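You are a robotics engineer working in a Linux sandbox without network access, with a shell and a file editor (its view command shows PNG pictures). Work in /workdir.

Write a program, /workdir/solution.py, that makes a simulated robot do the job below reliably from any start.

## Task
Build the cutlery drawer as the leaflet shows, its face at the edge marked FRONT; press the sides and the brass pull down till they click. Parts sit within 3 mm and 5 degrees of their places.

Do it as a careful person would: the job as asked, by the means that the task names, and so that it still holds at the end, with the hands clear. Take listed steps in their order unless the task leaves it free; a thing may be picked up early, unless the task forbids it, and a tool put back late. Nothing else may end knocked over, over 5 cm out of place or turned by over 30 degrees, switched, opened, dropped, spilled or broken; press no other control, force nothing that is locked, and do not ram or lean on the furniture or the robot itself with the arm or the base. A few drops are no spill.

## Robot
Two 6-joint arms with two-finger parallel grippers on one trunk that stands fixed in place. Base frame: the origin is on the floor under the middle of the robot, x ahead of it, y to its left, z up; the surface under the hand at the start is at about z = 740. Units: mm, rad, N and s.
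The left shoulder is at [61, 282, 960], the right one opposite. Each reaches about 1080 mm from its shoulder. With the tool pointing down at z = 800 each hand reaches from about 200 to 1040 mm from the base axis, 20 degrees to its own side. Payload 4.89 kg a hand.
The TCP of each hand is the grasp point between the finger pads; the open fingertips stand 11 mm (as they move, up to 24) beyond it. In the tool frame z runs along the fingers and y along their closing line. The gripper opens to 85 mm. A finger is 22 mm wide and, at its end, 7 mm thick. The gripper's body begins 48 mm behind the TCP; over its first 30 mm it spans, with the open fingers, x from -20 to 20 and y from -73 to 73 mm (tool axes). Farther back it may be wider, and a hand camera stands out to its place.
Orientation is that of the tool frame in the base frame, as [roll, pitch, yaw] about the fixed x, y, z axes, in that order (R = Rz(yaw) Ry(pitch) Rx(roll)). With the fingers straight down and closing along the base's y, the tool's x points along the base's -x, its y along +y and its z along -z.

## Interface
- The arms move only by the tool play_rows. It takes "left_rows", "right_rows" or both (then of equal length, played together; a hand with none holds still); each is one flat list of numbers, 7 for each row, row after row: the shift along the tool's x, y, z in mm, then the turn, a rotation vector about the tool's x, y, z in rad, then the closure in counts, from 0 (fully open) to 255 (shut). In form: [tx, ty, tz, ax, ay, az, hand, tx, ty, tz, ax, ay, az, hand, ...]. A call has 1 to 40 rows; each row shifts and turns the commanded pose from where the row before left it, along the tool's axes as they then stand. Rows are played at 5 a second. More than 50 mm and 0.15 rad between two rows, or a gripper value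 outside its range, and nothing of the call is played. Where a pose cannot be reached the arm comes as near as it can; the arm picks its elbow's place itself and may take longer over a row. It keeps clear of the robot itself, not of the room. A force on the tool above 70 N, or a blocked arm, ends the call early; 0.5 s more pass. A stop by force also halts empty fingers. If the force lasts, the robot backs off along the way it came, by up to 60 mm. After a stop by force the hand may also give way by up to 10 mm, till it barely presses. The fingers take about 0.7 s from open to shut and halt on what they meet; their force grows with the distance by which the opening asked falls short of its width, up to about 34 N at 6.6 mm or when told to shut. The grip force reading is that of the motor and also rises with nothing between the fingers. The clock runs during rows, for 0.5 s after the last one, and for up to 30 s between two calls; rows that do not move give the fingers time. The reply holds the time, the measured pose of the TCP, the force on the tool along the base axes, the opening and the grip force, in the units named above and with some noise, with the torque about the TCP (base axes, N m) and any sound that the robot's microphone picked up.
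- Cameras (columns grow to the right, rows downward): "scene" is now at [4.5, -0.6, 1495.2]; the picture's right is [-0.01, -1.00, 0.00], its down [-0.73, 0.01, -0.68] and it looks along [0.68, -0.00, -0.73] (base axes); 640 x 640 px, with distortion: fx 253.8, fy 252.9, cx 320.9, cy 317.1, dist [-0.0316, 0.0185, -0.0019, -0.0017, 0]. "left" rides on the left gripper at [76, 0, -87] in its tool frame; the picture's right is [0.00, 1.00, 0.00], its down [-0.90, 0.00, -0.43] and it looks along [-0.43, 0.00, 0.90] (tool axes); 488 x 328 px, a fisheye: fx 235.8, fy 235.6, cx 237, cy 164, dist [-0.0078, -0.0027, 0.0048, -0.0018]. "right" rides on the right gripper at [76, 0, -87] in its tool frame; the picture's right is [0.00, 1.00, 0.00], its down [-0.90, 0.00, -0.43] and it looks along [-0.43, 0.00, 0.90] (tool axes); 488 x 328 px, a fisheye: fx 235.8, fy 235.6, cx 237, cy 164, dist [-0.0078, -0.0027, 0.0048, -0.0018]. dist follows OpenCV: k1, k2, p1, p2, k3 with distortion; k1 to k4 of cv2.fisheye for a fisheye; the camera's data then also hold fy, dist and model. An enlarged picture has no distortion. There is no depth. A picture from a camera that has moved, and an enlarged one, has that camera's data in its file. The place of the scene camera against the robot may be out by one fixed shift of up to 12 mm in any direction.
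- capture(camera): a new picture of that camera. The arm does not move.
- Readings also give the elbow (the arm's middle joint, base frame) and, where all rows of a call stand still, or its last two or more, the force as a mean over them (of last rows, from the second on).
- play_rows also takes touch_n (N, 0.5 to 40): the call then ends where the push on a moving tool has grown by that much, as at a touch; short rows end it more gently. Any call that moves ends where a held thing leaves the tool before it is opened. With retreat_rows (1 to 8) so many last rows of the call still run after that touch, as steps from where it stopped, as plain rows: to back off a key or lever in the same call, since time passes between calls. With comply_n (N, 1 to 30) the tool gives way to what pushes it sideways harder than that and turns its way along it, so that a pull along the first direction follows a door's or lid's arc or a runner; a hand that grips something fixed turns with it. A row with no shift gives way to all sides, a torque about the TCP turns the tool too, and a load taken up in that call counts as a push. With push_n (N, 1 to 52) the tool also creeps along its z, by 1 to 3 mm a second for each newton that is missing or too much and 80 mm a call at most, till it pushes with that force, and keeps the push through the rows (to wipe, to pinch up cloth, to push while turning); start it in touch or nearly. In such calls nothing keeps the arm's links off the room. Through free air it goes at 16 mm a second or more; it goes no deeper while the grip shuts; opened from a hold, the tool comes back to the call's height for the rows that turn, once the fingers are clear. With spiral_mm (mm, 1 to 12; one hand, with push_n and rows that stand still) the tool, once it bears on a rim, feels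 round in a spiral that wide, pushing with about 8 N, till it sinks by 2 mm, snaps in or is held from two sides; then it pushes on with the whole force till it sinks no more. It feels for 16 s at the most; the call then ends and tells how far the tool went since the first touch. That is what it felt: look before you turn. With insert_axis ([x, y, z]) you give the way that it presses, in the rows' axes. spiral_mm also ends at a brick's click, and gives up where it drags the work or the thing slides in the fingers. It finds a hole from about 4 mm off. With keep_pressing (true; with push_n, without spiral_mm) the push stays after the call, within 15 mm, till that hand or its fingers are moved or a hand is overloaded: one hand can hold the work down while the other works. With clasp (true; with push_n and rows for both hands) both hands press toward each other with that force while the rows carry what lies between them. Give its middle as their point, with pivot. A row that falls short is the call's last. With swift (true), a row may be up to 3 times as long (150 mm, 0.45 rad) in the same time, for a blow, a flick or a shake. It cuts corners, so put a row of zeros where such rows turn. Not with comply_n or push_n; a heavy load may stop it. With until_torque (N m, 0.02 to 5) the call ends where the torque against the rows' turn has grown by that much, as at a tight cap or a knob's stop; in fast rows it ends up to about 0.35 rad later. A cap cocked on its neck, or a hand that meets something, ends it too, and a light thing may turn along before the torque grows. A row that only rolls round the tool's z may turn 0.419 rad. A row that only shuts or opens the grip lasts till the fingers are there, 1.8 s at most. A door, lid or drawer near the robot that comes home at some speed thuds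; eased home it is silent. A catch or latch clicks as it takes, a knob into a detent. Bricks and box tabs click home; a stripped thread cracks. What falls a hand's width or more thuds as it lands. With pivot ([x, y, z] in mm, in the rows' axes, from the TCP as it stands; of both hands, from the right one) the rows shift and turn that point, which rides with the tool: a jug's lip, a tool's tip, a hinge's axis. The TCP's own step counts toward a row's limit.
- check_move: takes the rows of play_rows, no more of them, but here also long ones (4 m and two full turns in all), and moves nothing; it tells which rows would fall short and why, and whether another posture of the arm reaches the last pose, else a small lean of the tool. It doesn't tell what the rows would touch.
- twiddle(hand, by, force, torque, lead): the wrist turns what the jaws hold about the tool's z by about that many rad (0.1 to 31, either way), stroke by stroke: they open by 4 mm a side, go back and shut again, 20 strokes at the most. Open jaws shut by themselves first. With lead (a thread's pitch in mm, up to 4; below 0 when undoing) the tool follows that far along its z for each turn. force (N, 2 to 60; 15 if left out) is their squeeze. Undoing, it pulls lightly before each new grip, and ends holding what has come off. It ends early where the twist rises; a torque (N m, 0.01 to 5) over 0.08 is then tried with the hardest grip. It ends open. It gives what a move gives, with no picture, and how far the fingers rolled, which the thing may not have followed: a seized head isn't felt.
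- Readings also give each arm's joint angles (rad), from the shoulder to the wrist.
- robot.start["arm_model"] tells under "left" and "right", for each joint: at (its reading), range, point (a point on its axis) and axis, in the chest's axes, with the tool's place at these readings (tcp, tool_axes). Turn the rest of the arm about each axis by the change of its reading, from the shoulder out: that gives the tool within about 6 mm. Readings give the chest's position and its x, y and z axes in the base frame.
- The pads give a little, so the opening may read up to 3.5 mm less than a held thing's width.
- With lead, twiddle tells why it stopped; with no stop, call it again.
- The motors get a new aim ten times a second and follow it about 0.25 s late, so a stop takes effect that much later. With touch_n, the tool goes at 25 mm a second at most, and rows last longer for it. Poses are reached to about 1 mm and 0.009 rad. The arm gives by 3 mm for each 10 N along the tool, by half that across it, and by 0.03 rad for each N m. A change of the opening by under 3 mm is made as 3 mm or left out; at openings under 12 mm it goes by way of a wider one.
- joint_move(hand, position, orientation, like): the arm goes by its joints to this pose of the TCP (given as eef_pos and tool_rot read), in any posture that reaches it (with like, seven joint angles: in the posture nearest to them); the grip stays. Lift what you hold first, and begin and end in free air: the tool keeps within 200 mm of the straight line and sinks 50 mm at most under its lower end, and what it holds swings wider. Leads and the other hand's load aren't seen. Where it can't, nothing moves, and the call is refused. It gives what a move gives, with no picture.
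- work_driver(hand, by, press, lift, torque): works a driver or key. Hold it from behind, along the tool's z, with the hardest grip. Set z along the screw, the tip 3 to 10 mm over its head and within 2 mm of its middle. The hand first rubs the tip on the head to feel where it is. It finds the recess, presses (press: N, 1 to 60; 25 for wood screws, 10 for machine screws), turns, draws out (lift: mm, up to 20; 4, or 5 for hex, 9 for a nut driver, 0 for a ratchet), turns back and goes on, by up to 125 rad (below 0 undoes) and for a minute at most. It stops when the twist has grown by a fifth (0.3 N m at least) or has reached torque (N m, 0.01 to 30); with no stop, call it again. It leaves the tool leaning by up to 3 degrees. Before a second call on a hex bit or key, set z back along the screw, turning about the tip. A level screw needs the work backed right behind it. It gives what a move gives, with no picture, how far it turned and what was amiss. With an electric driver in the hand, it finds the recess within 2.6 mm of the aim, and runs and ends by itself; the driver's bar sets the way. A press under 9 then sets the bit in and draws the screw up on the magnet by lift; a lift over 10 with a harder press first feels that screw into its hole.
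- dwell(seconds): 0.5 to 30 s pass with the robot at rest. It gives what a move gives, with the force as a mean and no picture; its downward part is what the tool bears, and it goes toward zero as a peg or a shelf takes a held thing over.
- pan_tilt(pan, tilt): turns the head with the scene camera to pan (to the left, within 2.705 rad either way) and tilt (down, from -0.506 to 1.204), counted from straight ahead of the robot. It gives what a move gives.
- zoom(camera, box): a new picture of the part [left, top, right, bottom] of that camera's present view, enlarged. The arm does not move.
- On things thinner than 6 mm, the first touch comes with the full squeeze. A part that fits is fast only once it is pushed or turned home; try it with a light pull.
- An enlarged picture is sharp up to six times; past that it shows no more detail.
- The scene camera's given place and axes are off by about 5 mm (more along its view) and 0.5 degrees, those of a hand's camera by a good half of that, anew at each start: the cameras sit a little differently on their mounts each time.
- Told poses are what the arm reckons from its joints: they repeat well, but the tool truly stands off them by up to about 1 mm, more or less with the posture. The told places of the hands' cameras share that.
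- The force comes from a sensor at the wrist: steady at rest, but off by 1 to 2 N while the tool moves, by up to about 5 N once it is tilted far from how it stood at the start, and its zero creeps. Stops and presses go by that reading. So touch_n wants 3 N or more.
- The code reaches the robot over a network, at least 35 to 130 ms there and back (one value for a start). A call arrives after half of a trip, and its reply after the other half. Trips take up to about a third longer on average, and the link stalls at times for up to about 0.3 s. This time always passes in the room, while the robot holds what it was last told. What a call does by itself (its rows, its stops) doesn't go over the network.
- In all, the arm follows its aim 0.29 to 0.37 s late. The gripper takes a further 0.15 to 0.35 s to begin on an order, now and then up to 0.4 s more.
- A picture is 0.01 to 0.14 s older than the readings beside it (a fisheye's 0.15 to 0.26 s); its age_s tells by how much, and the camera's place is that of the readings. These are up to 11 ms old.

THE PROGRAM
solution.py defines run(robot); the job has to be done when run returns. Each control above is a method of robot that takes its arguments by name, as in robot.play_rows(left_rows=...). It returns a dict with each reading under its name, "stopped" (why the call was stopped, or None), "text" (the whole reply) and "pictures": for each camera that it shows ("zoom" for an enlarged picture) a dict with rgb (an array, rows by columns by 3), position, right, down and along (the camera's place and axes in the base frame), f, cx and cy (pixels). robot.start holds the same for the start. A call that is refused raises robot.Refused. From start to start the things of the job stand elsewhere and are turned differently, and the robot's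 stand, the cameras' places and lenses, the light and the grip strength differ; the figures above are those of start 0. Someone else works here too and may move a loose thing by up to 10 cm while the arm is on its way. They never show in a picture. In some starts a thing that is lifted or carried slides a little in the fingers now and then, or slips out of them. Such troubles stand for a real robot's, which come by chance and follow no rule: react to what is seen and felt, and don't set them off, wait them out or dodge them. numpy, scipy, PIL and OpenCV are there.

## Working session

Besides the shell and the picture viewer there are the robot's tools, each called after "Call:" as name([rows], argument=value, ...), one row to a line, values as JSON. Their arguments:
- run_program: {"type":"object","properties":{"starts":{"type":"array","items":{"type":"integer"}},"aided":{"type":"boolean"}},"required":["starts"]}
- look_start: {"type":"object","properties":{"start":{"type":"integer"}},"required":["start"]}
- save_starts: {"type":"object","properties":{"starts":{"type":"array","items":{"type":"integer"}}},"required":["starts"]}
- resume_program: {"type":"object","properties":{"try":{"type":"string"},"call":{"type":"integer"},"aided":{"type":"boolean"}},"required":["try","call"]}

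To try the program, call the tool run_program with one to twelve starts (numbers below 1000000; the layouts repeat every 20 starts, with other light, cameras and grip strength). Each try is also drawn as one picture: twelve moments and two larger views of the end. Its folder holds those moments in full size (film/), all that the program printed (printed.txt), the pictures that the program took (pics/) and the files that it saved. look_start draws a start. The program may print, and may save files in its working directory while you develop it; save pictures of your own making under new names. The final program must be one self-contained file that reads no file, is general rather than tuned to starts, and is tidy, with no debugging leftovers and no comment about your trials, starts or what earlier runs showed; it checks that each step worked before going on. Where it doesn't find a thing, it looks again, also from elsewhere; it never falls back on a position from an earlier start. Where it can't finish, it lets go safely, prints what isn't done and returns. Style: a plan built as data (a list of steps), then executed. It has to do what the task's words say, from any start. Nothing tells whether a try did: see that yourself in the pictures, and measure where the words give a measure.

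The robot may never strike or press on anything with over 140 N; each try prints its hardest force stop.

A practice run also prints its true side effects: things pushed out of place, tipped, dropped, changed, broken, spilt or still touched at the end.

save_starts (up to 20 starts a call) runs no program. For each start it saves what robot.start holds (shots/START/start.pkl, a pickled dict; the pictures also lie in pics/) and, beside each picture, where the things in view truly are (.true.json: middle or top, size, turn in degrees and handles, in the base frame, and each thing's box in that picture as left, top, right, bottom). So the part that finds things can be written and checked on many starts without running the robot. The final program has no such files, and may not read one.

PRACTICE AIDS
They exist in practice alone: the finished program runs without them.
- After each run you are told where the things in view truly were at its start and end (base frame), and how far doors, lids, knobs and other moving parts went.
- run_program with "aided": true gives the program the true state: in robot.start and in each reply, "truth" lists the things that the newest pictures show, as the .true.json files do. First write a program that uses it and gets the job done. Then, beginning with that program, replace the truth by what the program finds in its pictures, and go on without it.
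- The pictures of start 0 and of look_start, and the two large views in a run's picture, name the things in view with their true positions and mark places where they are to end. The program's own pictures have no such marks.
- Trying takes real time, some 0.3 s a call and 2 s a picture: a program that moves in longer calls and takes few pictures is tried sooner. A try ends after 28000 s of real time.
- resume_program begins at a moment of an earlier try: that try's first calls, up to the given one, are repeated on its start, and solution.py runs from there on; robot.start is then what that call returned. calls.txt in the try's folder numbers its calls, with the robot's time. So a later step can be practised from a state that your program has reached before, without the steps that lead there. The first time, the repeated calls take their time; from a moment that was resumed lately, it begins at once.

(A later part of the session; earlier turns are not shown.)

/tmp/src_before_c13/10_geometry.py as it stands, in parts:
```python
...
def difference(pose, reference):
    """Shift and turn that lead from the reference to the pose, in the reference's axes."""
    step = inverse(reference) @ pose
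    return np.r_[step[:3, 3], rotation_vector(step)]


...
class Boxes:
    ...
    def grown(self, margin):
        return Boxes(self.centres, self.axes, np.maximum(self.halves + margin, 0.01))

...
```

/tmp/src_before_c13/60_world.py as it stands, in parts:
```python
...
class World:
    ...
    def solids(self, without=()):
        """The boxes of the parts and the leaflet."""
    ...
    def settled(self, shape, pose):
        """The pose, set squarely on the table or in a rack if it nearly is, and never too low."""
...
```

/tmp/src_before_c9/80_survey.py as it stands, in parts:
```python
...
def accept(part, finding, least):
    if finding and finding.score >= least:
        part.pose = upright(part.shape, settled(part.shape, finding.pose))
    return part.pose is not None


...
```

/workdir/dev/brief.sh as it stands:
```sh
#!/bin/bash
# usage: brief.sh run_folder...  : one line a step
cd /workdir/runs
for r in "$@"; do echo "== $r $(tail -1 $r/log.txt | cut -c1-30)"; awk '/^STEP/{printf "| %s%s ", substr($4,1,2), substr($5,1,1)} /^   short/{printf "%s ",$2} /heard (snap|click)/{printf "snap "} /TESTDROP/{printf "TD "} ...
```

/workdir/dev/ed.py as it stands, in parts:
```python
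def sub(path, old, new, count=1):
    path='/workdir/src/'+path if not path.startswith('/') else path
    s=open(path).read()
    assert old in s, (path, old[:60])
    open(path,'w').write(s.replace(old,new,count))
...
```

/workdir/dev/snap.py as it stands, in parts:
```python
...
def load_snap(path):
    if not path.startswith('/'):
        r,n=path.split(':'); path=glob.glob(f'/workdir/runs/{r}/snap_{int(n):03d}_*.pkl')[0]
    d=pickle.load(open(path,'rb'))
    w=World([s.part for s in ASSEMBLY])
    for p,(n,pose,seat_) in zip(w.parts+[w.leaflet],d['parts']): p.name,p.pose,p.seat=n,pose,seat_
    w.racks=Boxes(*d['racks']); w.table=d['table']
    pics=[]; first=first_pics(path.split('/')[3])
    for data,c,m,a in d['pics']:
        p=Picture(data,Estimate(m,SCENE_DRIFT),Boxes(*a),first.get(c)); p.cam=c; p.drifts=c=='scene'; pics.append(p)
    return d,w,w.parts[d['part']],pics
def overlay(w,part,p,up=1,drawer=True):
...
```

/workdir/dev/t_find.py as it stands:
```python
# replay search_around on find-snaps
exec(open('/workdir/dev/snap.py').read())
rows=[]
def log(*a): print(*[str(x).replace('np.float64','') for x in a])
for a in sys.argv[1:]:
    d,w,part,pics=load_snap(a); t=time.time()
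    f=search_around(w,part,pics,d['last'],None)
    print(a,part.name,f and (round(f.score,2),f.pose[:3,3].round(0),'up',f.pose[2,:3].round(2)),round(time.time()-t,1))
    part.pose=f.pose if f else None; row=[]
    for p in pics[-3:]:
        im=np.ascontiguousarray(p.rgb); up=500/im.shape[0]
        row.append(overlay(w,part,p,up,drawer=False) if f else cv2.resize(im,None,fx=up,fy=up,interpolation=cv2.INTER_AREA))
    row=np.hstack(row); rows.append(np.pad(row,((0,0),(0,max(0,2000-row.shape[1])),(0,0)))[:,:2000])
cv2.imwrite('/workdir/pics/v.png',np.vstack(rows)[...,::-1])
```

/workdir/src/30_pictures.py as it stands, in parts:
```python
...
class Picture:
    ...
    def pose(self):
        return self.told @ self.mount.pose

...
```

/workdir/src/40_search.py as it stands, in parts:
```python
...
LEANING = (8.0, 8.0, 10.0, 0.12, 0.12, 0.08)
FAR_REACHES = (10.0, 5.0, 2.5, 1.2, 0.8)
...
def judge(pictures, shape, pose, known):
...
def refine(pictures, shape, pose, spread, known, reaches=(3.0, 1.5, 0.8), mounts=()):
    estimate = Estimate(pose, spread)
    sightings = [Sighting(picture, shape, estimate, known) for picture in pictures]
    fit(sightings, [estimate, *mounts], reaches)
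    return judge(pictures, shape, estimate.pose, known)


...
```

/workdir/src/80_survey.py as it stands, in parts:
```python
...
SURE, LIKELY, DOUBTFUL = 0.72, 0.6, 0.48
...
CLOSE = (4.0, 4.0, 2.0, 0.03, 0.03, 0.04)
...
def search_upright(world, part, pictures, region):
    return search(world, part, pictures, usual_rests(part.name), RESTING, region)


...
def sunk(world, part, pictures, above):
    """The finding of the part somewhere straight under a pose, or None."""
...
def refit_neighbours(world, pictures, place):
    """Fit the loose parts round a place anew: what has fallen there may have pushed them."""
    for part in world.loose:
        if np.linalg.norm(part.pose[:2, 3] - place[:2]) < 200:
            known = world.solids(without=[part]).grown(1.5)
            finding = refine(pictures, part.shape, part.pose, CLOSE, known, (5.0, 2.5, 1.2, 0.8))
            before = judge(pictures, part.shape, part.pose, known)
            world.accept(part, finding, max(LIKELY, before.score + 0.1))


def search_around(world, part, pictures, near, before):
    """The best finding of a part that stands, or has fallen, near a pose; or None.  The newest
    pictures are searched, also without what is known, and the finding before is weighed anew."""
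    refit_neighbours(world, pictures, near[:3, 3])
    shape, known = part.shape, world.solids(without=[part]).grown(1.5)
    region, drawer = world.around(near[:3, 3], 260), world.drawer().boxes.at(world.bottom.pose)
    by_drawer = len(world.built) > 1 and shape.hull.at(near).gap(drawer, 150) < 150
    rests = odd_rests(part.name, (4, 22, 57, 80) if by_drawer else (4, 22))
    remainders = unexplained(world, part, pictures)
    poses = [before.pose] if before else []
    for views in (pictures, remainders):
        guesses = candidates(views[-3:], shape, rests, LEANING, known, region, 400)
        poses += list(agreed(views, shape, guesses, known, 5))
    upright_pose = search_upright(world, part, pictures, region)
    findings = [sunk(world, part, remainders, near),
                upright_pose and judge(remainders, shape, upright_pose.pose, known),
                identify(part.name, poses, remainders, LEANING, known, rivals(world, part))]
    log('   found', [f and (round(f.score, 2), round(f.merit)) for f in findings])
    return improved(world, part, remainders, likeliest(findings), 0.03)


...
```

View /workdir/pics/v.png

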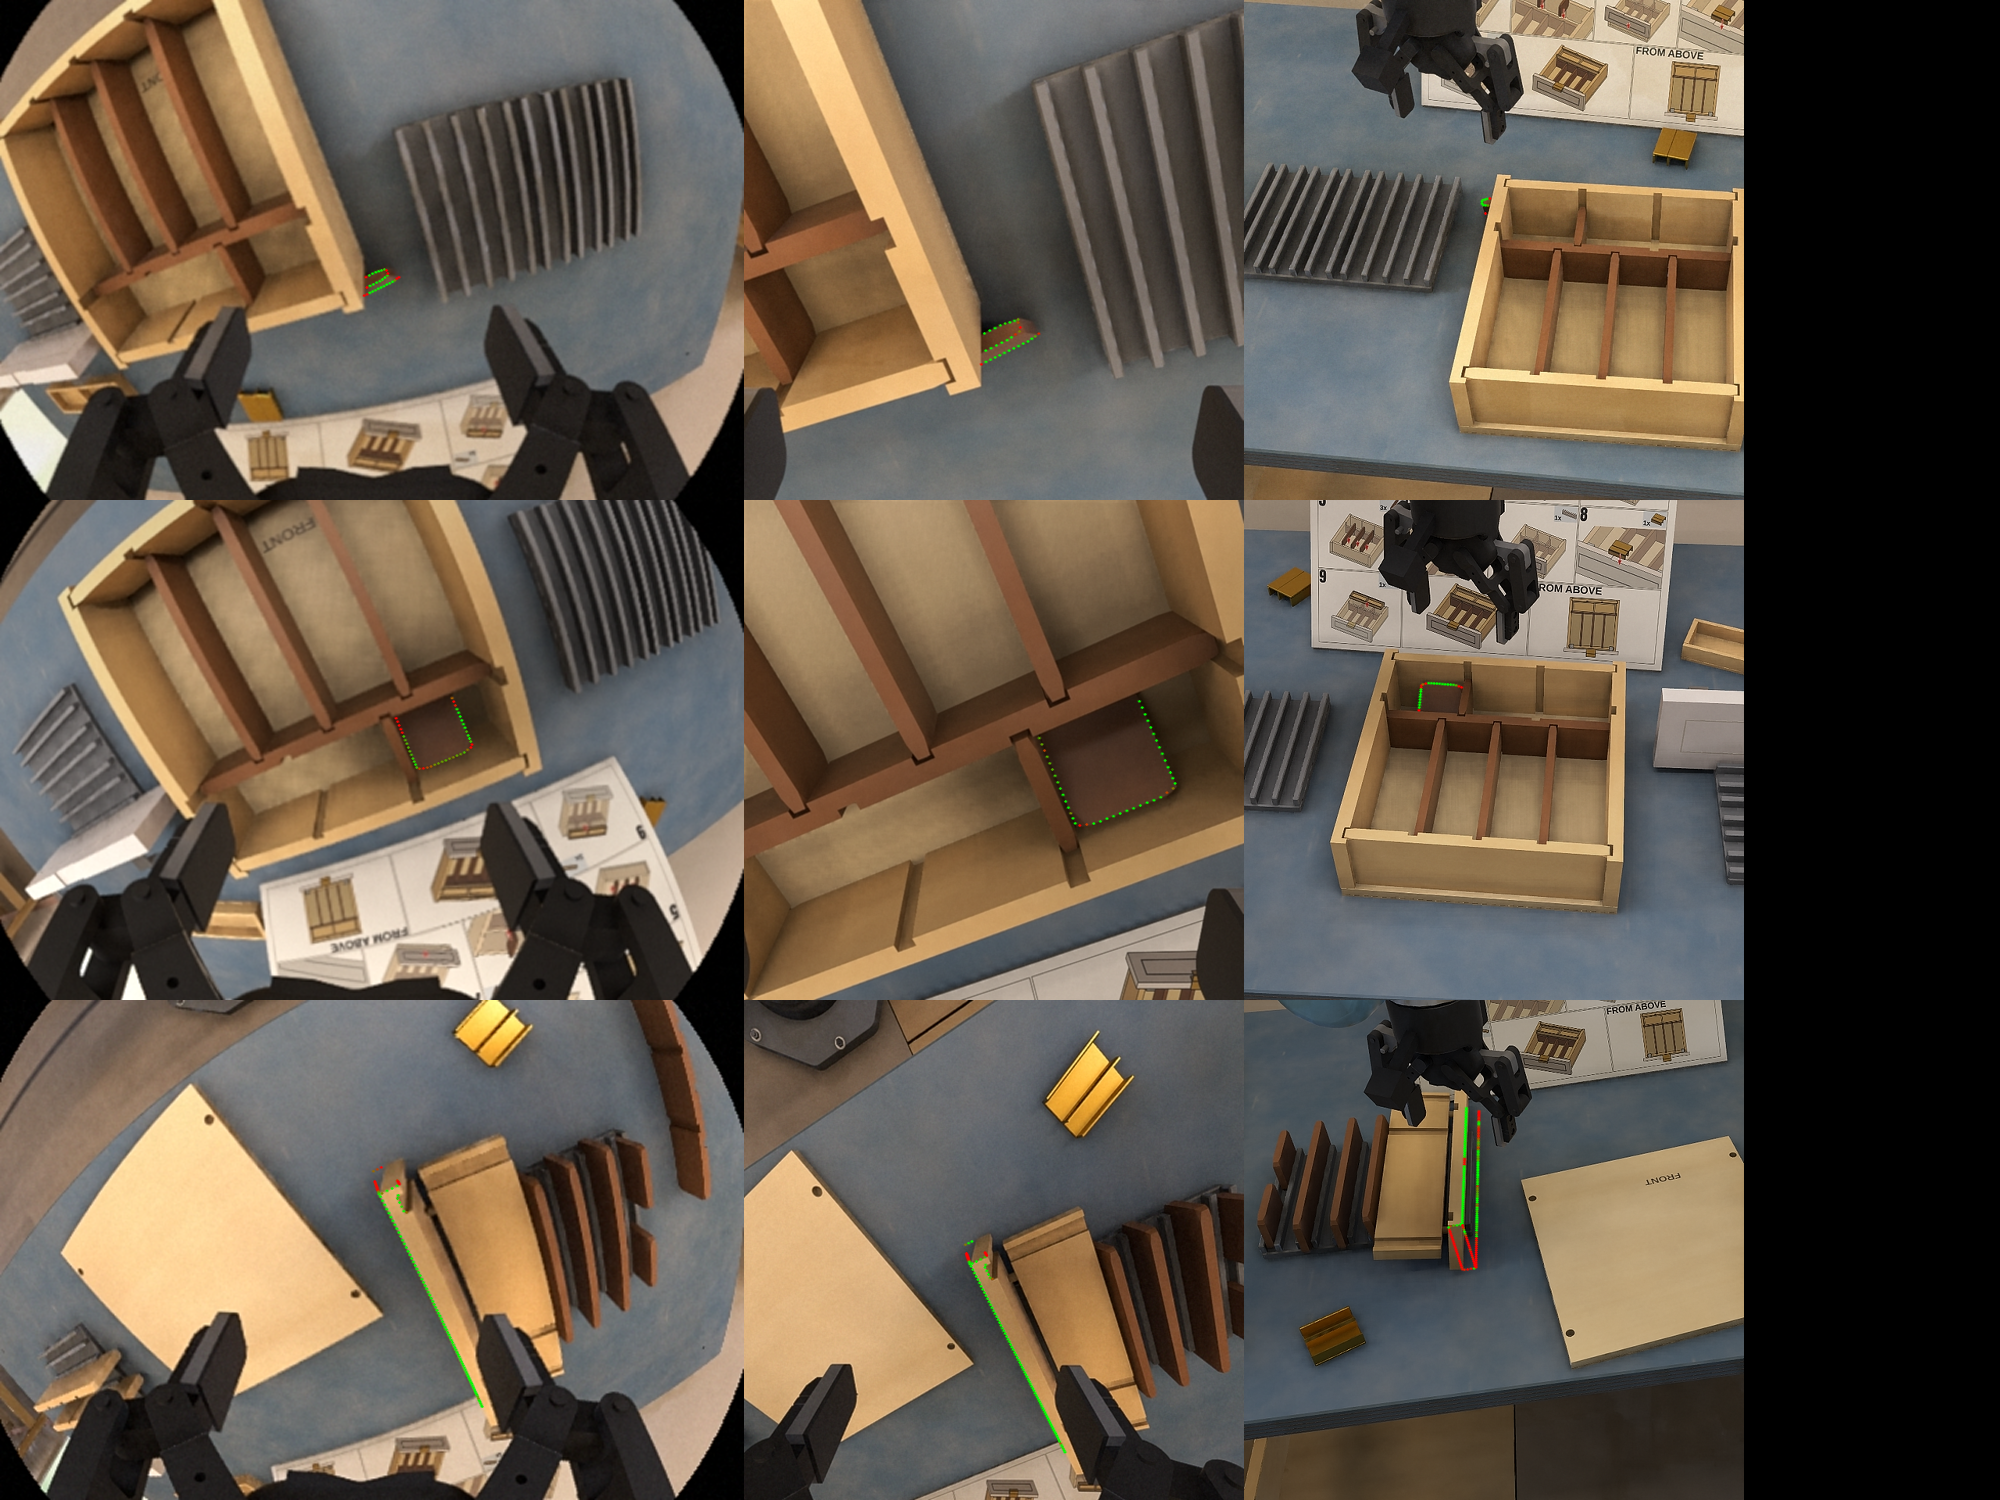

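```bash
cd /workdir; export OMP_NUM_THREADS=1 OPENBLAS_NUM_THREADS=1; python3 - <<'E'
exec(open('/workdir/dev/snap.py').read())
for a in ('030_start28:193','030_start28:217','030_start28:228'):
    d,w,part,pics=load_snap(a)
    for p in w.loose:
        if np.linalg.norm(p.pose[:2,3]-d['last'][:2,3])<200:
            known=w.solids(without=[p]).grown(1.5)
            b=judge(pics,p.shape,p.pose,known).score
            r=[refine(pics,p.shape,p.pose,sp,known,re) for sp,re in ((CLOSE,(5,2.5,1.2,.8)),(CLOSE,FAR_REACHES),(LEANING,FAR_REACHES))]
            print(a,p.name,'%.2f'%b,[('%.2f'%f.score,(difference(f.pose,p.pose)*[1,1,1,1e3,1e3,1e3]).round(0)[[1,2,3,5]]) for f in r], '%.2f'%judge(pics,p.shape,w.settled(p.shape,r[0].pose),known).score)
E
```

```text
030_start28:193 right side 0.22 [('0.24', array([ 1.,  3., -1.,  1.])), ('0.24', array([ 0.,  3., 13.,  1.])), ('0.23', array([ 0.,  4., 15.,  1.]))] 0.24
030_start28:193 long divider 0.22 [('0.30', array([ 2., -9., 88., -1.])), ('0.39', array([  2.,  -2., 208.,  -1.])), ('0.34', array([  7.,  -9., 296.,   0.]))] 0.10
030_start28:193 long divider 0.67 [('0.82', array([ -2.,  -3., -28.,  -9.])), ('0.82', array([ -2.,  -2., -29.,  -9.])), ('0.81', array([ -3.,  -5., -24.,  -6.]))] 0.33
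030_start28:193 long divider 0.72 [('0.80', array([  0.,  -2., -15.,   0.])), ('0.81', array([ 2., -2., 50., -3.])), ('0.82', array([ 2., -3., 54., -4.]))] 0.75
030_start28:193 short divider 0.62 [('0.67', array([ -1.,   0., -63.,   2.])), ('0.68', array([ 1.,  2., 66.,  1.])), ('0.68', array([ 1.,  4., 71.,  0.]))] 0.32
030_start28:193 short divider 0.56 [('0.67', array([ -0.,   0., -46.,   7.])), ('0.67', array([ -0.,   0., -46.,   7.])), ('0.67', array([ -0.,  -0., -58.,  10.]))] 0.44
030_start28:217 right side 0.20 [('0.24', array([ 1.,  0., 17.,  5.])), ('0.24', array([ 0., -5., 58.,  5.])), ('0.28', array([  2., -13.,  59.,   6.]))] 0.24
030_start28:217 long divider 0.16 [('0.39', array([-1.,  1., 94., -4.])), ('0.40', array([ -0.,   0., 118.,  -8.])), ('0.49', array([  1.,   8., 299.,   9.]))] 0.13
030_start28:217 long divider 0.79 [('0.81', array([-0.,  1., 11.,  1.])), ('0.85', array([ 1.,  2., 74., -4.])), ('0.84', array([ 1.,  2., 79., -4.]))] 0.77
030_start28:228 right side 0.24 [('0.26', array([0., 2., 7., 0.])), ('0.26', array([0., 2., 6., 0.])), ('0.26', array([0., 2., 8., 0.]))] 0.25
030_start28:228 long divider 0.24 [('0.31', array([ 1., -9., 40.,  1.])), ('0.39', array([  3.,  -3., 216.,  -1.])), ('0.38', array([  4.,  -9., 182.,   0.]))] 0.22
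030_start28:228 long divider 0.70 [('0.82', array([ -2.,  -3., -33.,  -8.])), ('0.77', array([ -1.,   0., -37.,  -5.])), ('0.74', array([ -1.,   2., -42.,  -4.]))] 0.30
030_start28:228 long divider 0.75 [('0.82', array([ 1., -2., -8., -0.])), ('0.81', array([ 1., -2., -8., -0.])), ('0.82', array([ 1., -3., -9., -0.]))] 0.73
030_start28:228 short divider 0.66 [('0.67', array([ -1.,  -1., -57.,   8.])), ('0.68', array([ 1.,  2., 66.,  0.])), ('0.69', array([ 0.,  3., 71., -6.]))] 0.48
030_start28:228 short divider 0.58 [('0.68', array([ -0.,   0., -45.,   3.])), ('0.64', array([ 2.,  1., 66., -9.])), ('0.65', array([  1.,   4.,  74., -10.]))] 0.46
```

```bash
cd /workdir; export OMP_NUM_THREADS=1 OPENBLAS_NUM_THREADS=1; python3 - <<'E'
exec(open('dev/ed.py').read())
sub('80_survey.py','''            before = judge(pictures, part.shape, part.pose, known)
            world.accept(part, finding, max(LIKELY, before.score + 0.1))
''','''            before = judge(pictures, part.shape, part.pose, known)
            if finding.score > max(LIKELY, before.score + 0.1):
                part.pose = finding.pose
''')
sub('80_survey.py','''    refit_neighbours(world, pictures, near[:3, 3])
''','''    if part.last_pose is not None:
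        refit_neighbours(world, pictures, near[:3, 3])
''')
sub('80_survey.py','''    upright_pose = search_upright(world, part, pictures, region)
    findings = [sunk(world, part, remainders, near),
                upright_pose and judge(remainders, shape, upright_pose.pose, known),
''','''    standing = search_upright(world, part, pictures, region)
    findings = [sunk(world, part, remainders, near),
                standing and judge(remainders, shape, standing.pose, known),
''')
s=open('dev/snap.py').read()
s=s.replace("    return d,w,w.parts[d['part']],pics","    w.parts[d['part']].last_pose=d['last'] if len(w.racks) else None\n    return d,w,w.parts[d['part']],pics")
open('dev/snap.py','w').write(s)
E
timeout 500 python3 dev/t_find.py 030_start28:193 030_start28:217 031_start204:46; bash dev/build.sh dev/hooks.py dev/hooks2.py; sed -i 's/force on the tool|blocked/above 70|blocked|overload/' dev/brief.sh; grep -h -o "stopped in row[^;]*" runs/02*/log.txt | sed -E 's/row [0-9]+ \([a-z]+ hand\)//' | cut -c1-70 | sort | uniq -c | sort -rn | head
```

```text
   found [None, ((0.37), 15), ((0.84), 210)]
030_start28:193 left side (np.float64(0.84), array([825., 173., 773.]), 'up', array([ 0.  , -0.99,  0.14])) 15.8
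   found [((0.03), -171), ((0.7), 71), ((0.78), 116)]
030_start28:217 left side (np.float64(0.78), array([816., 114., 783.]), 'up', array([0.  , 0.05, 1.  ])) 14.2
   found [((0.02), -85), ((0.05), -79), ((0.12), -12)]
031_start204:46 till (np.float64(0.12), array([833.,  97., 817.]), 'up', array([ 0.01, -0.15, -0.99])) 11.0
     47 stopped in : the held thing left the tool
     14 stopped in : the force on the tool changed by as much as was asked
      1 stopped in : the force on the tool passed its limit at 87 N (the readi
      1 stopped in : the force on the tool passed its limit at 85 N (the readi
      1 stopped in : the force on the tool passed its limit at 80 N (the readi
```

Call:
run_program(starts=[210,211,212,213,214,215,216,217,218,219])

```text
start 210: the program ran to its end; ended at 852 s after 513 calls; force stops 0; side effects: none; picture: runs/032_start210/film.png
truly, at the start (base frame, mm): drawer bottom middle [736.0, 31.0, 746.0], turned 93.0 degrees; inner front middle [625.0, -295.0, 784.0], turned -90.0 degrees; drawer back middle [670.0, -295.0, 784.0], turned -90.0 degrees; cross divider middle [508.0, -86.0, 762.0], turned 63.0 degrees; long divider middle [715.0, 310.0, 772.0], turned 0.0 degrees; long divider middle [715.0, 348.0, 772.0], turned 0.0 degrees; long divider middle [715.0, 386.0, 772.0], turned 0.0 degrees; short divider middle [669.0, 424.0, 772.0], turned 0.0 degrees; short divider middle [761.0, 424.0, 772.0], turned 0.0 degrees; drawer face middle [732.0, -295.0, 797.0], turned -90.0 degrees; top till middle [864.0, -386.0, 751.0], turned -105.0 degrees; left drawer side middle [715.0, 269.0, 779.0], turned -90.0 degrees; right drawer side middle [715.0, 225.0, 779.0], turned -90.0 degrees; edge pull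 middle [973.0, 335.0, 748.0], turned -147.0 degrees
truly, at the end (base frame, mm): drawer bottom middle [682.0, 10.0, 746.0], turned 90.0 degrees; inner front middle [805.0, 9.0, 786.0], turned 90.0 degrees; drawer back middle [558.0, 10.0, 786.0], turned 90.0 degrees; cross divider middle [624.0, 10.0, 774.0], turned 90.0 degrees; long divider middle [715.0, -48.0, 774.0], turned 0.0 degrees; long divider middle [715.0, 10.0, 774.0], turned 0.0 degrees; long divider middle [715.0, 68.0, 774.0], turned 0.0 degrees; short divider middle [590.0, 49.0, 774.0], turned 0.0 degrees; short divider middle [592.0, -29.0, 774.0], turned 0.0 degrees; drawer face middle [815.0, 8.0, 790.0], turned 90.0 degrees; top till middle [593.0, 10.0, 808.0], turned -90.0 degrees; left drawer side middle [681.0, -113.0, 782.0], turned 90.0 degrees; right drawer side middle [682.0, 133.0, 782.0], turned 90.0 degrees; edge pull middle [837.0, 8.0, 829.0], turned 90.0 degrees

start 211: the program ran to its end; ended at 827 s after 514 calls; force stops 0; side effects: none; picture: runs/032_start211/film.png
truly, at the start (base frame, mm): drawer bottom middle [701.0, 65.0, 746.0], turned -83.0 degrees; inner front middle [625.0, -245.0, 784.0], turned -90.0 degrees; drawer back middle [670.0, -245.0, 784.0], turned -90.0 degrees; cross divider middle [516.0, -213.0, 762.0], turned -130.0 degrees; long divider middle [715.0, 360.0, 772.0], turned 0.0 degrees; long divider middle [715.0, 398.0, 772.0], turned 0.0 degrees; long divider middle [715.0, 436.0, 772.0], turned 0.0 degrees; short divider middle [669.0, 474.0, 772.0], turned 0.0 degrees; short divider middle [761.0, 474.0, 772.0], turned 0.0 degrees; drawer face middle [732.0, -245.0, 797.0], turned -90.0 degrees; top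 till middle [961.0, -244.0, 751.0], turned -86.0 degrees; left drawer side middle [715.0, 319.0, 779.0], turned -90.0 degrees; right drawer side middle [715.0, 275.0, 779.0], turned -90.0 degrees; edge pull middle [968.0, 450.0, 748.0], turned -26.0 degrees; leaflet middle [988.0, 121.0, 873.0], turned -96.0 degrees
truly, at the end (base frame, mm): drawer bottom middle [656.0, 48.0, 746.0], turned -83.0 degrees; inner front middle [533.0, 32.0, 786.0], turned -83.0 degrees; drawer back middle [778.0, 64.0, 786.0], turned -83.0 degrees; cross divider middle [713.0, 56.0, 774.0], turned -83.0 degrees; long divider middle [616.0, 102.0, 774.0], turned 7.0 degrees; long divider middle [623.0, 44.0, 774.0], turned 7.0 degrees; long divider middle [631.0, -14.0, 774.0], turned 7.0 degrees; short divider middle [751.0, 21.0, 774.0], turned 7.0 degrees; short divider middle [741.0, 98.0, 774.0], turned 7.0 degrees; drawer face middle [523.0, 32.0, 790.0], turned -83.0 degrees; top till middle [743.0, 61.0, 808.0], turned -82.0 degrees; left drawer side middle [640.0, 170.0, 782.0], turned -83.0 degrees; right drawer side middle [671.0, -74.0, 782.0], turned -83.0 degrees; edge pull middle [503.0, 29.0, 829.0], turned -83.0 degrees

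start 212: the program ran to its end; ended at 957 s after 532 calls; force stops 0; side effects: none; picture: runs/032_start212/film.png
truly, at the start (base frame, mm): drawer bottom middle [629.0, -112.0, 746.0], turned 178.0 degrees; inner front middle [625.0, -445.0, 784.0], turned -90.0 degrees; drawer back middle [670.0, -445.0, 784.0], turned -90.0 degrees; cross divider middle [519.0, -386.0, 762.0], turned 58.0 degrees; long divider middle [715.0, 160.0, 772.0], turned 0.0 degrees; long divider middle [715.0, 198.0, 772.0], turned 0.0 degrees; long divider middle [715.0, 236.0, 772.0], turned 0.0 degrees; short divider middle [669.0, 274.0, 772.0], turned 0.0 degrees; short divider middle [761.0, 274.0, 772.0], turned 0.0 degrees; drawer face middle [732.0, -445.0, 797.0], turned -90.0 degrees; top till middle [883.0, -400.0, 751.0], turned 91.0 degrees; left drawer side middle [715.0, 119.0, 779.0], turned -90.0 degrees; right drawer side middle [715.0, 75.0, 779.0], turned -90.0 degrees; edge pull middle [840.0, 349.0, 748.0], turned -9.0 degrees
truly, at the end (base frame, mm): drawer bottom middle [632.0, -128.0, 746.0], turned 178.0 degrees; inner front middle [636.0, -4.0, 786.0], turned 178.0 degrees; drawer back middle [628.0, -251.0, 786.0], turned 178.0 degrees; cross divider middle [630.0, -186.0, 774.0], turned 178.0 degrees; long divider middle [691.0, -98.0, 774.0], turned -92.0 degrees; long divider middle [633.0, -95.0, 774.0], turned -92.0 degrees; long divider middle [575.0, -94.0, 774.0], turned -92.0 degrees; short divider middle [590.0, -217.0, 774.0], turned -92.0 degrees; short divider middle [668.0, -219.0, 774.0], turned -92.0 degrees; drawer face middle [637.0, 5.0, 790.0], turned 178.0 degrees; top till middle [630.0, -215.0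, 808.0], turned 178.0 degrees; left drawer side middle [755.0, -132.0, 782.0], turned 178.0 degrees; right drawer side middle [509.0, -124.0, 782.0], turned 178.0 degrees; edge pull middle [638.0, 26.0, 830.0], turned 178.0 degrees

start 213: the program ran to its end; ended at 880 s after 520 calls; force stops 0; side effects: none; picture: runs/032_start213/film.png
truly, at the start (base frame, mm): drawer bottom middle [804.0, -12.0, 746.0], turned 84.0 degrees; inner front middle [775.0, -345.0, 784.0], turned -90.0 degrees; drawer back middle [820.0, -345.0, 784.0], turned -90.0 degrees; cross divider middle [651.0, -299.0, 762.0], turned -62.0 degrees; long divider middle [865.0, 260.0, 772.0], turned 0.0 degrees; long divider middle [865.0, 298.0, 772.0], turned 0.0 degrees; long divider middle [865.0, 336.0, 772.0], turned 0.0 degrees; short divider middle [819.0, 374.0, 772.0], turned 0.0 degrees; short divider middle [911.0, 374.0, 772.0], turned 0.0 degrees; drawer face middle [882.0, -345.0, 797.0], turned -90.0 degrees; top till middle [1017.0, -411.0, 751.0], turned 64.0 degrees; left drawer side middle [865.0, 219.0, 779.0], turned -90.0 degrees; right drawer side middle [865.0, 175.0, 779.0], turned -90.0 degrees; edge pull middle [950.0, 460.0, 748.0], turned -65.0 degrees
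truly, at the end (base frame, mm): drawer bottom middle [750.0, -11.0, 746.0], turned 84.0 degrees; inner front middle [873.0, -24.0, 786.0], turned 84.0 degrees; drawer back middle [627.0, 2.0, 786.0], turned 84.0 degrees; cross divider middle [692.0, -4.0, 774.0], turned 84.0 degrees; long divider middle [776.0, -72.0, 774.0], turned -6.0 degrees; long divider middle [782.0, -14.0, 774.0], turned -6.0 degrees; long divider middle [789.0, 44.0, 774.0], turned -6.0 degrees; short divider middle [656.0, -39.0, 774.0], turned -6.0 degrees; short divider middle [663.0, 37.0, 774.0], turned -6.0 degrees; drawer face middle [882.0, -25.0, 790.0], turned 84.0 degrees; top till middle [662.0, -1.0, 808.0], turned 84.0 degrees; left drawer side middle [736.0, -133.0, 782.0], turned 84.0 degrees; right drawer side middle [763.0, 112.0, 782.0], turned 84.0 degrees; edge pull middle [903.0, -28.0, 830.0], turned 84.0 degrees

start 214: the program ran to its end; ended at 950 s after 569 calls; force stops 0; side effects: none; picture: runs/032_start214/film.png
truly, at the start (base frame, mm): drawer bottom middle [754.0, -78.0, 746.0], turned -95.0 degrees; inner front middle [725.0, -395.0, 784.0], turned -90.0 degrees; drawer back middle [770.0, -395.0, 784.0], turned -90.0 degrees; cross divider middle [611.0, -333.0, 746.0], turned 103.0 degrees; long divider middle [815.0, 210.0, 772.0], turned 0.0 degrees; long divider middle [815.0, 248.0, 772.0], turned 0.0 degrees; long divider middle [815.0, 286.0, 772.0], turned 0.0 degrees; short divider middle [769.0, 324.0, 772.0], turned 0.0 degrees; short divider middle [861.0, 324.0, 772.0], turned 0.0 degrees; drawer face middle [832.0, -395.0, 797.0], turned -90.0 degrees; top till middle [928.0, -402.0, 751.0], turned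 -81.0 degrees; left drawer side middle [815.0, 169.0, 779.0], turned -90.0 degrees; right drawer side middle [815.0, 125.0, 779.0], turned -90.0 degrees; edge pull middle [1039.0, 317.0, 748.0], turned -20.0 degrees
truly, at the end (base frame, mm): drawer bottom middle [723.0, -57.0, 746.0], turned -92.0 degrees; inner front middle [600.0, -52.0, 786.0], turned -92.0 degrees; drawer back middle [846.0, -61.0, 786.0], turned -92.0 degrees; cross divider middle [781.0, -59.0, 774.0], turned 88.0 degrees; long divider middle [692.0, 2.0, 774.0], turned -2.0 degrees; long divider middle [688.0, -114.0, 774.0], turned -2.0 degrees; long divider middle [690.0, -56.0, 774.0], turned -2.0 degrees; short divider middle [816.0, -21.0, 774.0], turned -2.0 degrees; short divider middle [812.0, -99.0, 774.0], turned -2.0 degrees; drawer face middle [589.0, -52.0, 790.0], turned -92.0 degrees; top till middle [811.0, -61.0, 808.0], turned -92.0 degrees; left drawer side middle [728.0, 66.0, 782.0], turned -92.0 degrees; right drawer side middle [718.0, -180.0, 782.0], turned -92.0 degrees; edge pull middle [569.0, -51.0, 829.0], turned -92.0 degrees

start 215: the program ran to its end; ended at 860 s after 495 calls; force stops 0; side effects: none; picture: runs/032_start215/film.png
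truly, at the start (base frame, mm): drawer bottom middle [783.0, -29.0, 746.0], turned -100.0 degrees; inner front middle [725.0, -345.0, 784.0], turned -90.0 degrees; drawer back middle [770.0, -345.0, 784.0], turned -90.0 degrees; cross divider middle [617.0, -324.0, 762.0], turned -93.0 degrees; long divider middle [815.0, 260.0, 772.0], turned 0.0 degrees; long divider middle [815.0, 298.0, 772.0], turned 0.0 degrees; long divider middle [815.0, 336.0, 772.0], turned 0.0 degrees; short divider middle [769.0, 374.0, 772.0], turned 0.0 degrees; short divider middle [861.0, 374.0, 772.0], turned 0.0 degrees; drawer face middle [832.0, -345.0, 797.0], turned -90.0 degrees; top till middle [986.0, -425.0, 751.0], turned 53.0 degrees; left drawer side middle [815.0, 219.0, 779.0], turned -90.0 degrees; right drawer side middle [815.0, 175.0, 779.0], turned -90.0 degrees; edge pull middle [635.0, 302.0, 748.0], turned -104.0 degrees
truly, at the end (base frame, mm): drawer bottom middle [727.0, -7.0, 746.0], turned -96.0 degrees; inner front middle [605.0, 7.0, 786.0], turned -96.0 degrees; drawer back middle [850.0, -20.0, 786.0], turned -96.0 degrees; cross divider middle [785.0, -13.0, 774.0], turned -96.0 degrees; long divider middle [701.0, 54.0, 774.0], turned -6.0 degrees; long divider middle [695.0, -3.0, 774.0], turned -6.0 degrees; long divider middle [689.0, -61.0, 774.0], turned -6.0 degrees; short divider middle [821.0, 23.0, 774.0], turned -7.0 degrees; short divider middle [814.0, -56.0, 774.0], turned -6.0 degrees; drawer face middle [595.0, 9.0, 790.0], turned -96.0 degrees; top till middle [815.0, -16.0, 808.0], turned 84.0 degrees; left drawer side middle [741.0, 116.0, 782.0], turned -96.0 degrees; right drawer side middle [714.0, -129.0, 782.0], turned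 -96.0 degrees; edge pull middle [574.0, 11.0, 829.0], turned -96.0 degrees

start 216: the program ran to its end; ended at 922 s after 519 calls; force stops 0; side effects: none; picture: runs/032_start216/film.png
truly, at the start (base frame, mm): drawer bottom middle [708.0, -55.0, 746.0], turned -87.0 degrees; inner front middle [625.0, -395.0, 784.0], turned -90.0 degrees; drawer back middle [670.0, -395.0, 784.0], turned -90.0 degrees; cross divider middle [580.0, -395.0, 772.0], turned -90.0 degrees; long divider middle [715.0, 210.0, 772.0], turned 0.0 degrees; long divider middle [715.0, 248.0, 772.0], turned 0.0 degrees; long divider middle [715.0, 286.0, 772.0], turned 0.0 degrees; short divider middle [669.0, 324.0, 772.0], turned 0.0 degrees; short divider middle [761.0, 324.0, 772.0], turned 0.0 degrees; drawer face middle [732.0, -395.0, 797.0], turned -90.0 degrees; top till middle [838.0, -354.0, 751.0], turned -110.0 degrees; left drawer side middle [715.0, 169.0, 779.0], turned -90.0 degrees; right drawer side middle [715.0, 125.0, 779.0], turned -90.0 degrees; edge pull middle [775.0, 401.0, 748.0], turned 86.0 degrees
truly, at the end (base frame, mm): drawer bottom middle [679.0, -76.0, 746.0], turned -89.0 degrees; inner front middle [556.0, -78.0, 786.0], turned -89.0 degrees; drawer back middle [802.0, -74.0, 786.0], turned -89.0 degrees; cross divider middle [737.0, -75.0, 774.0], turned -89.0 degrees; long divider middle [646.0, -19.0, 774.0], turned 1.0 degrees; long divider middle [647.0, -77.0, 774.0], turned 1.0 degrees; long divider middle [648.0, -135.0, 774.0], turned 1.0 degrees; short divider middle [769.0, -36.0, 774.0], turned 1.0 degrees; short divider middle [770.0, -113.0, 774.0], turned 1.0 degrees; drawer face middle [545.0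, -78.0, 790.0], turned -89.0 degrees; top till middle [766.0, -75.0, 808.0], turned -89.0 degrees; left drawer side middle [677.0, 47.0, 782.0], turned -89.0 degrees; right drawer side middle [681.0, -199.0, 782.0], turned -89.0 degrees; edge pull middle [524.0, -78.0, 829.0], turned -89.0 degrees

start 217: the program ran to its end; ended at 891 s after 539 calls; force stops 0; side effects: none; picture: runs/032_start217/film.png
truly, at the start (base frame, mm): drawer bottom middle [806.0, 4.0, 746.0], turned 93.0 degrees; inner front middle [725.0, -345.0, 784.0], turned -90.0 degrees; drawer back middle [770.0, -345.0, 784.0], turned -90.0 degrees; cross divider middle [787.0, -172.0, 762.0], turned -179.0 degrees; long divider middle [815.0, 260.0, 772.0], turned 0.0 degrees; long divider middle [815.0, 298.0, 772.0], turned 0.0 degrees; long divider middle [815.0, 336.0, 772.0], turned 0.0 degrees; short divider middle [769.0, 374.0, 772.0], turned 0.0 degrees; short divider middle [861.0, 374.0, 772.0], turned 0.0 degrees; drawer face middle [832.0, -345.0, 797.0], turned -90.0 degrees; top till middle [1002.0, -367.0, 751.0], turned -158.0 degrees; left drawer side middle [815.0, 219.0, 779.0], turned -90.0 degrees; right drawer side middle [815.0, 175.0, 779.0], turned -90.0 degrees; edge pull middle [1100.0, 312.0, 748.0], turned -172.0 degrees
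truly, at the end (base frame, mm): drawer bottom middle [713.0, -33.0, 746.0], turned 94.0 degrees; inner front middle [836.0, -25.0, 786.0], turned 94.0 degrees; drawer back middle [591.0, -42.0, 786.0], turned 94.0 degrees; cross divider middle [656.0, -37.0, 774.0], turned 94.0 degrees; long divider middle [749.0, -89.0, 774.0], turned 4.0 degrees; long divider middle [745.0, -31.0, 774.0], turned 4.0 degrees; long divider middle [742.0, 26.0, 774.0], turned 4.0 degrees; short divider middle [626.0, -79.0, 774.0], turned 4.0 degrees; short divider middle [621.0, -1.0, 774.0], turned 4.0 degrees; drawer face middle [847.0, -25.0, 790.0], turned 94.0 degrees; top till middle [626.0, -39.0, 808.0], turned -86.0 degrees; left drawer side middle [721.0, -156.0, 782.0], turned 94.0 degrees; right drawer side middle [705.0, 89.0, 782.0], turned 94.0 degrees; edge pull middle [868.0, -23.0, 829.0], turned 94.0 degrees

start 218: the program ran to its end; ended at 783 s after 478 calls; force stops 0; side effects: none; picture: runs/032_start218/film.png
truly, at the start (base frame, mm): drawer bottom middle [673.0, 20.0, 746.0], turned -3.0 degrees; inner front middle [625.0, -295.0, 784.0], turned -90.0 degrees; drawer back middle [670.0, -295.0, 784.0], turned -90.0 degrees; cross divider middle [477.0, -164.0, 762.0], turned -101.0 degrees; long divider middle [715.0, 310.0, 772.0], turned 0.0 degrees; long divider middle [715.0, 348.0, 772.0], turned 0.0 degrees; long divider middle [715.0, 386.0, 772.0], turned 0.0 degrees; short divider middle [669.0, 424.0, 772.0], turned 0.0 degrees; short divider middle [761.0, 424.0, 772.0], turned 0.0 degrees; drawer face middle [732.0, -295.0, 797.0], turned -90.0 degrees; top till middle [956.0, -303.0, 751.0], turned 133.0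 degrees; left drawer side middle [715.0, 269.0, 779.0], turned -90.0 degrees; right drawer side middle [715.0, 225.0, 779.0], turned -90.0 degrees; edge pull middle [877.0, 378.0, 748.0], turned -34.0 degrees
truly, at the end (base frame, mm): drawer bottom middle [673.0, 20.0, 746.0], turned -3.0 degrees; inner front middle [667.0, -103.0, 786.0], turned -3.0 degrees; drawer back middle [680.0, 143.0, 786.0], turned -3.0 degrees; cross divider middle [676.0, 78.0, 774.0], turned -3.0 degrees; long divider middle [614.0, -9.0, 774.0], turned -93.0 degrees; long divider middle [730.0, -16.0, 774.0], turned -93.0 degrees; long divider middle [672.0, -13.0, 774.0], turned -93.0 degrees; short divider middle [639.0, 113.0, 774.0], turned -93.0 degrees; short divider middle [717.0, 109.0, 774.0], turned -93.0 degrees; drawer face middle [665.0, -114.0, 790.0], turned -3.0 degrees; top till middle [680.0, 108.0, 808.0], turned 177.0 degrees; left drawer side middle [550.0, 26.0, 782.0], turned -3.0 degrees; right drawer side middle [796.0, 13.0, 782.0], turned -3.0 degrees; edge pull middle [664.0, -135.0, 829.0], turned -3.0 degrees

start 219: the program ran to its end; ended at 808 s after 484 calls; force stops 0; side effects: none; picture: runs/032_start219/film.png
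truly, at the start (base frame, mm): drawer bottom middle [733.0, 29.0, 746.0], turned -175.0 degrees; inner front middle [625.0, -295.0, 784.0], turned -90.0 degrees; drawer back middle [670.0, -295.0, 784.0], turned -90.0 degrees; cross divider middle [518.0, -118.0, 762.0], turned -121.0 degrees; long divider middle [715.0, 310.0, 772.0], turned 0.0 degrees; long divider middle [715.0, 348.0, 772.0], turned 0.0 degrees; long divider middle [715.0, 386.0, 772.0], turned 0.0 degrees; short divider middle [669.0, 424.0, 772.0], turned 0.0 degrees; short divider middle [761.0, 424.0, 772.0], turned 0.0 degrees; drawer face middle [732.0, -295.0, 797.0], turned -90.0 degrees; top till middle [926.0, -271.0, 751.0], turned 26.0 degrees; left drawer side middle [715.0, 269.0, 779.0], turned -90.0 degrees; right drawer side middle [715.0, 225.0, 779.0], turned -90.0 degrees; edge pull middle [958.0, 444.0, 748.0], turned 11.0 degrees
truly, at the end (base frame, mm): drawer bottom middle [724.0, 13.0, 746.0], turned -175.0 degrees; inner front middle [712.0, 136.0, 786.0], turned -175.0 degrees; drawer back middle [736.0, -109.0, 786.0], turned -175.0 degrees; cross divider middle [730.0, -45.0, 774.0], turned -174.0 degrees; long divider middle [779.0, 52.0, 774.0], turned -84.0 degrees; long divider middle [663.0, 40.0, 774.0], turned -84.0 degrees; long divider middle [721.0, 46.0, 774.0], turned -84.0 degrees; short divider middle [771.0, -73.0, 774.0], turned -84.0 degrees; short divider middle [694.0, -80.0, 774.0], turned -84.0 degrees; drawer face middle [712.0, 146.0, 790.0], turned -175.0 degrees; top till middle [733.0, -74.0, 808.0], turned 6.0 degrees; left drawer side middle [847.0, 25.0, 782.0], turned -174.0 degrees; right drawer side middle [602.0, 2.0, 782.0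], turned -174.0 degrees; edge pull middle [710.0, 167.0, 829.0], turned -174.0 degrees
```

```bash
cd /workdir; sed -i 's/above 70|blocked|overload/passed its limit|blocked/' dev/brief.sh; bash dev/brief.sh $(ls runs | grep ^032)
```

```text
== 032_start210 end 852 513 cpu 66.387590433
|  |  set_down drag | les 2.0 press snap | ris 1.6 press snap | inf -0.6 | ba -0.7 | crd -0.3 | lod 0.7 | lod -0.6 | lod 0.4 | shd -0.6 | shd -0.4 | fa -0.5 | pu 0.9 press snap | ti -0.5 |  |  
== 032_start211 end 827 514 cpu 99.597890521
|  |  set_down drag | les 1.4 press snap | ris 1.2 press snap | inf -0.5 | ba 0.1 | crd -0.2 | lod -0.1 | lod -0.8 | lod -0.5 | shd -0.2 | shd 0.1 | fa -0.6 | pu <the pull isn't where it was> find 0.7 press snap | ti -0.6 |  |  
== 032_start212 end 957 532 cpu 203.845070474
|  |  set_down drag | les 1.7 press snap | ris 1.9 press snap | inf -0.0 | ba 0.3 | crd -0.2 | lod -0.2 | lod 0.3 | lod -0.2 | shd -0.1 | shd 0.1 | fa 0.2 | pu <the pull isn't where it was> find 0.8 press snap | ti <the till isn't where it was> find -0.7 |  |  
== 032_start213 end 880 520 cpu 63.365418454
|  |  drag | les 1.3 press snap | ris hand_over 1.7 press snap | inf -0.4 | ba -0.2 | crd -0.2 | lod 4.2 | lod -0.7 | lod 0.1 | shd -0.0 | shd -0.0 | fa -0.9 | pu set_down 1.0 press snap | ti -0.6 |  |  
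== 032_start214 end 950 569 cpu 93.052941309
|  |  set_down drag | les 1.9 press snap | ris 1.4 press snap | inf 0.2 | ba 65.0 64.9 69.4 0.4 | crd hand_over -0.3 | lod -0.3 | lod -0.3 | lod -0.4 | shd 0.1 | shd 0.4 | fa -0.4 | pu 0.4 press snap | ti -0.3 |  |  
== 032_start215 end 860 495 cpu 107.056136412
|  |  drag | les 1.5 press snap | ris 1.5 press snap | inf -0.2 | ba -0.3 | crd -0.2 | lod -0.2 | lod -0.3 | lod -0.2 | shd 0.1 | shd 0.1 | fa -0.6 | pu 0.6 press snap | ti -0.6 |  |  
== 032_start216 end 922 519 cpu 138.596043964
|  |  drag | les 1.7 press snap | ris 1.7 press snap | inf 0.2 | ba 0.9 | crd -0.3 | lod 0.1 | lod 0.4 | lod 0.5 | shd -0.0 | shd -0.1 | fa -0.5 | pu <the pull isn't where it was> find 1.2 press snap | ti 0.1 |  |  
== 032_start217 end 891 539 cpu 91.737970961
|  |  set_down drag | les 1.4 press snap | ris 1.4 press snap | inf -0.1 | ba -0.7 | crd -0.2 | lod -0.8 | lod -0.7 | lod -0.3 | shd -0.0 | shd 64.4 0.6 | fa -0.3 | pu drag find 0.8 press snap | ti -0.5 |  |  
== 032_start218 end 783 478 cpu 63.047364345
|  |  set_down | les 1.7 press snap | ris 1.8 press snap | inf 0.1 | ba 0.4 | crd 0.6 | lod 0.8 | lod 0.1 | lod 0.5 | shd 0.1 | shd 0.1 | fa -0.9 | pu 1.2 press snap | ti -0.5 |  |  
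== 032_start219 end 808 484 cpu 72.884262775
|  |  set_down drag | les 1.8 press snap | ris 1.4 press snap | inf -0.2 | ba 0.4 | crd -0.1 | lod -0.1 | lod -0.5 | lod -0.7 | shd -0.0 | shd -0.4 | fa 5.5 | pu -0.1 press snap | ti -0.2 |  |  
```

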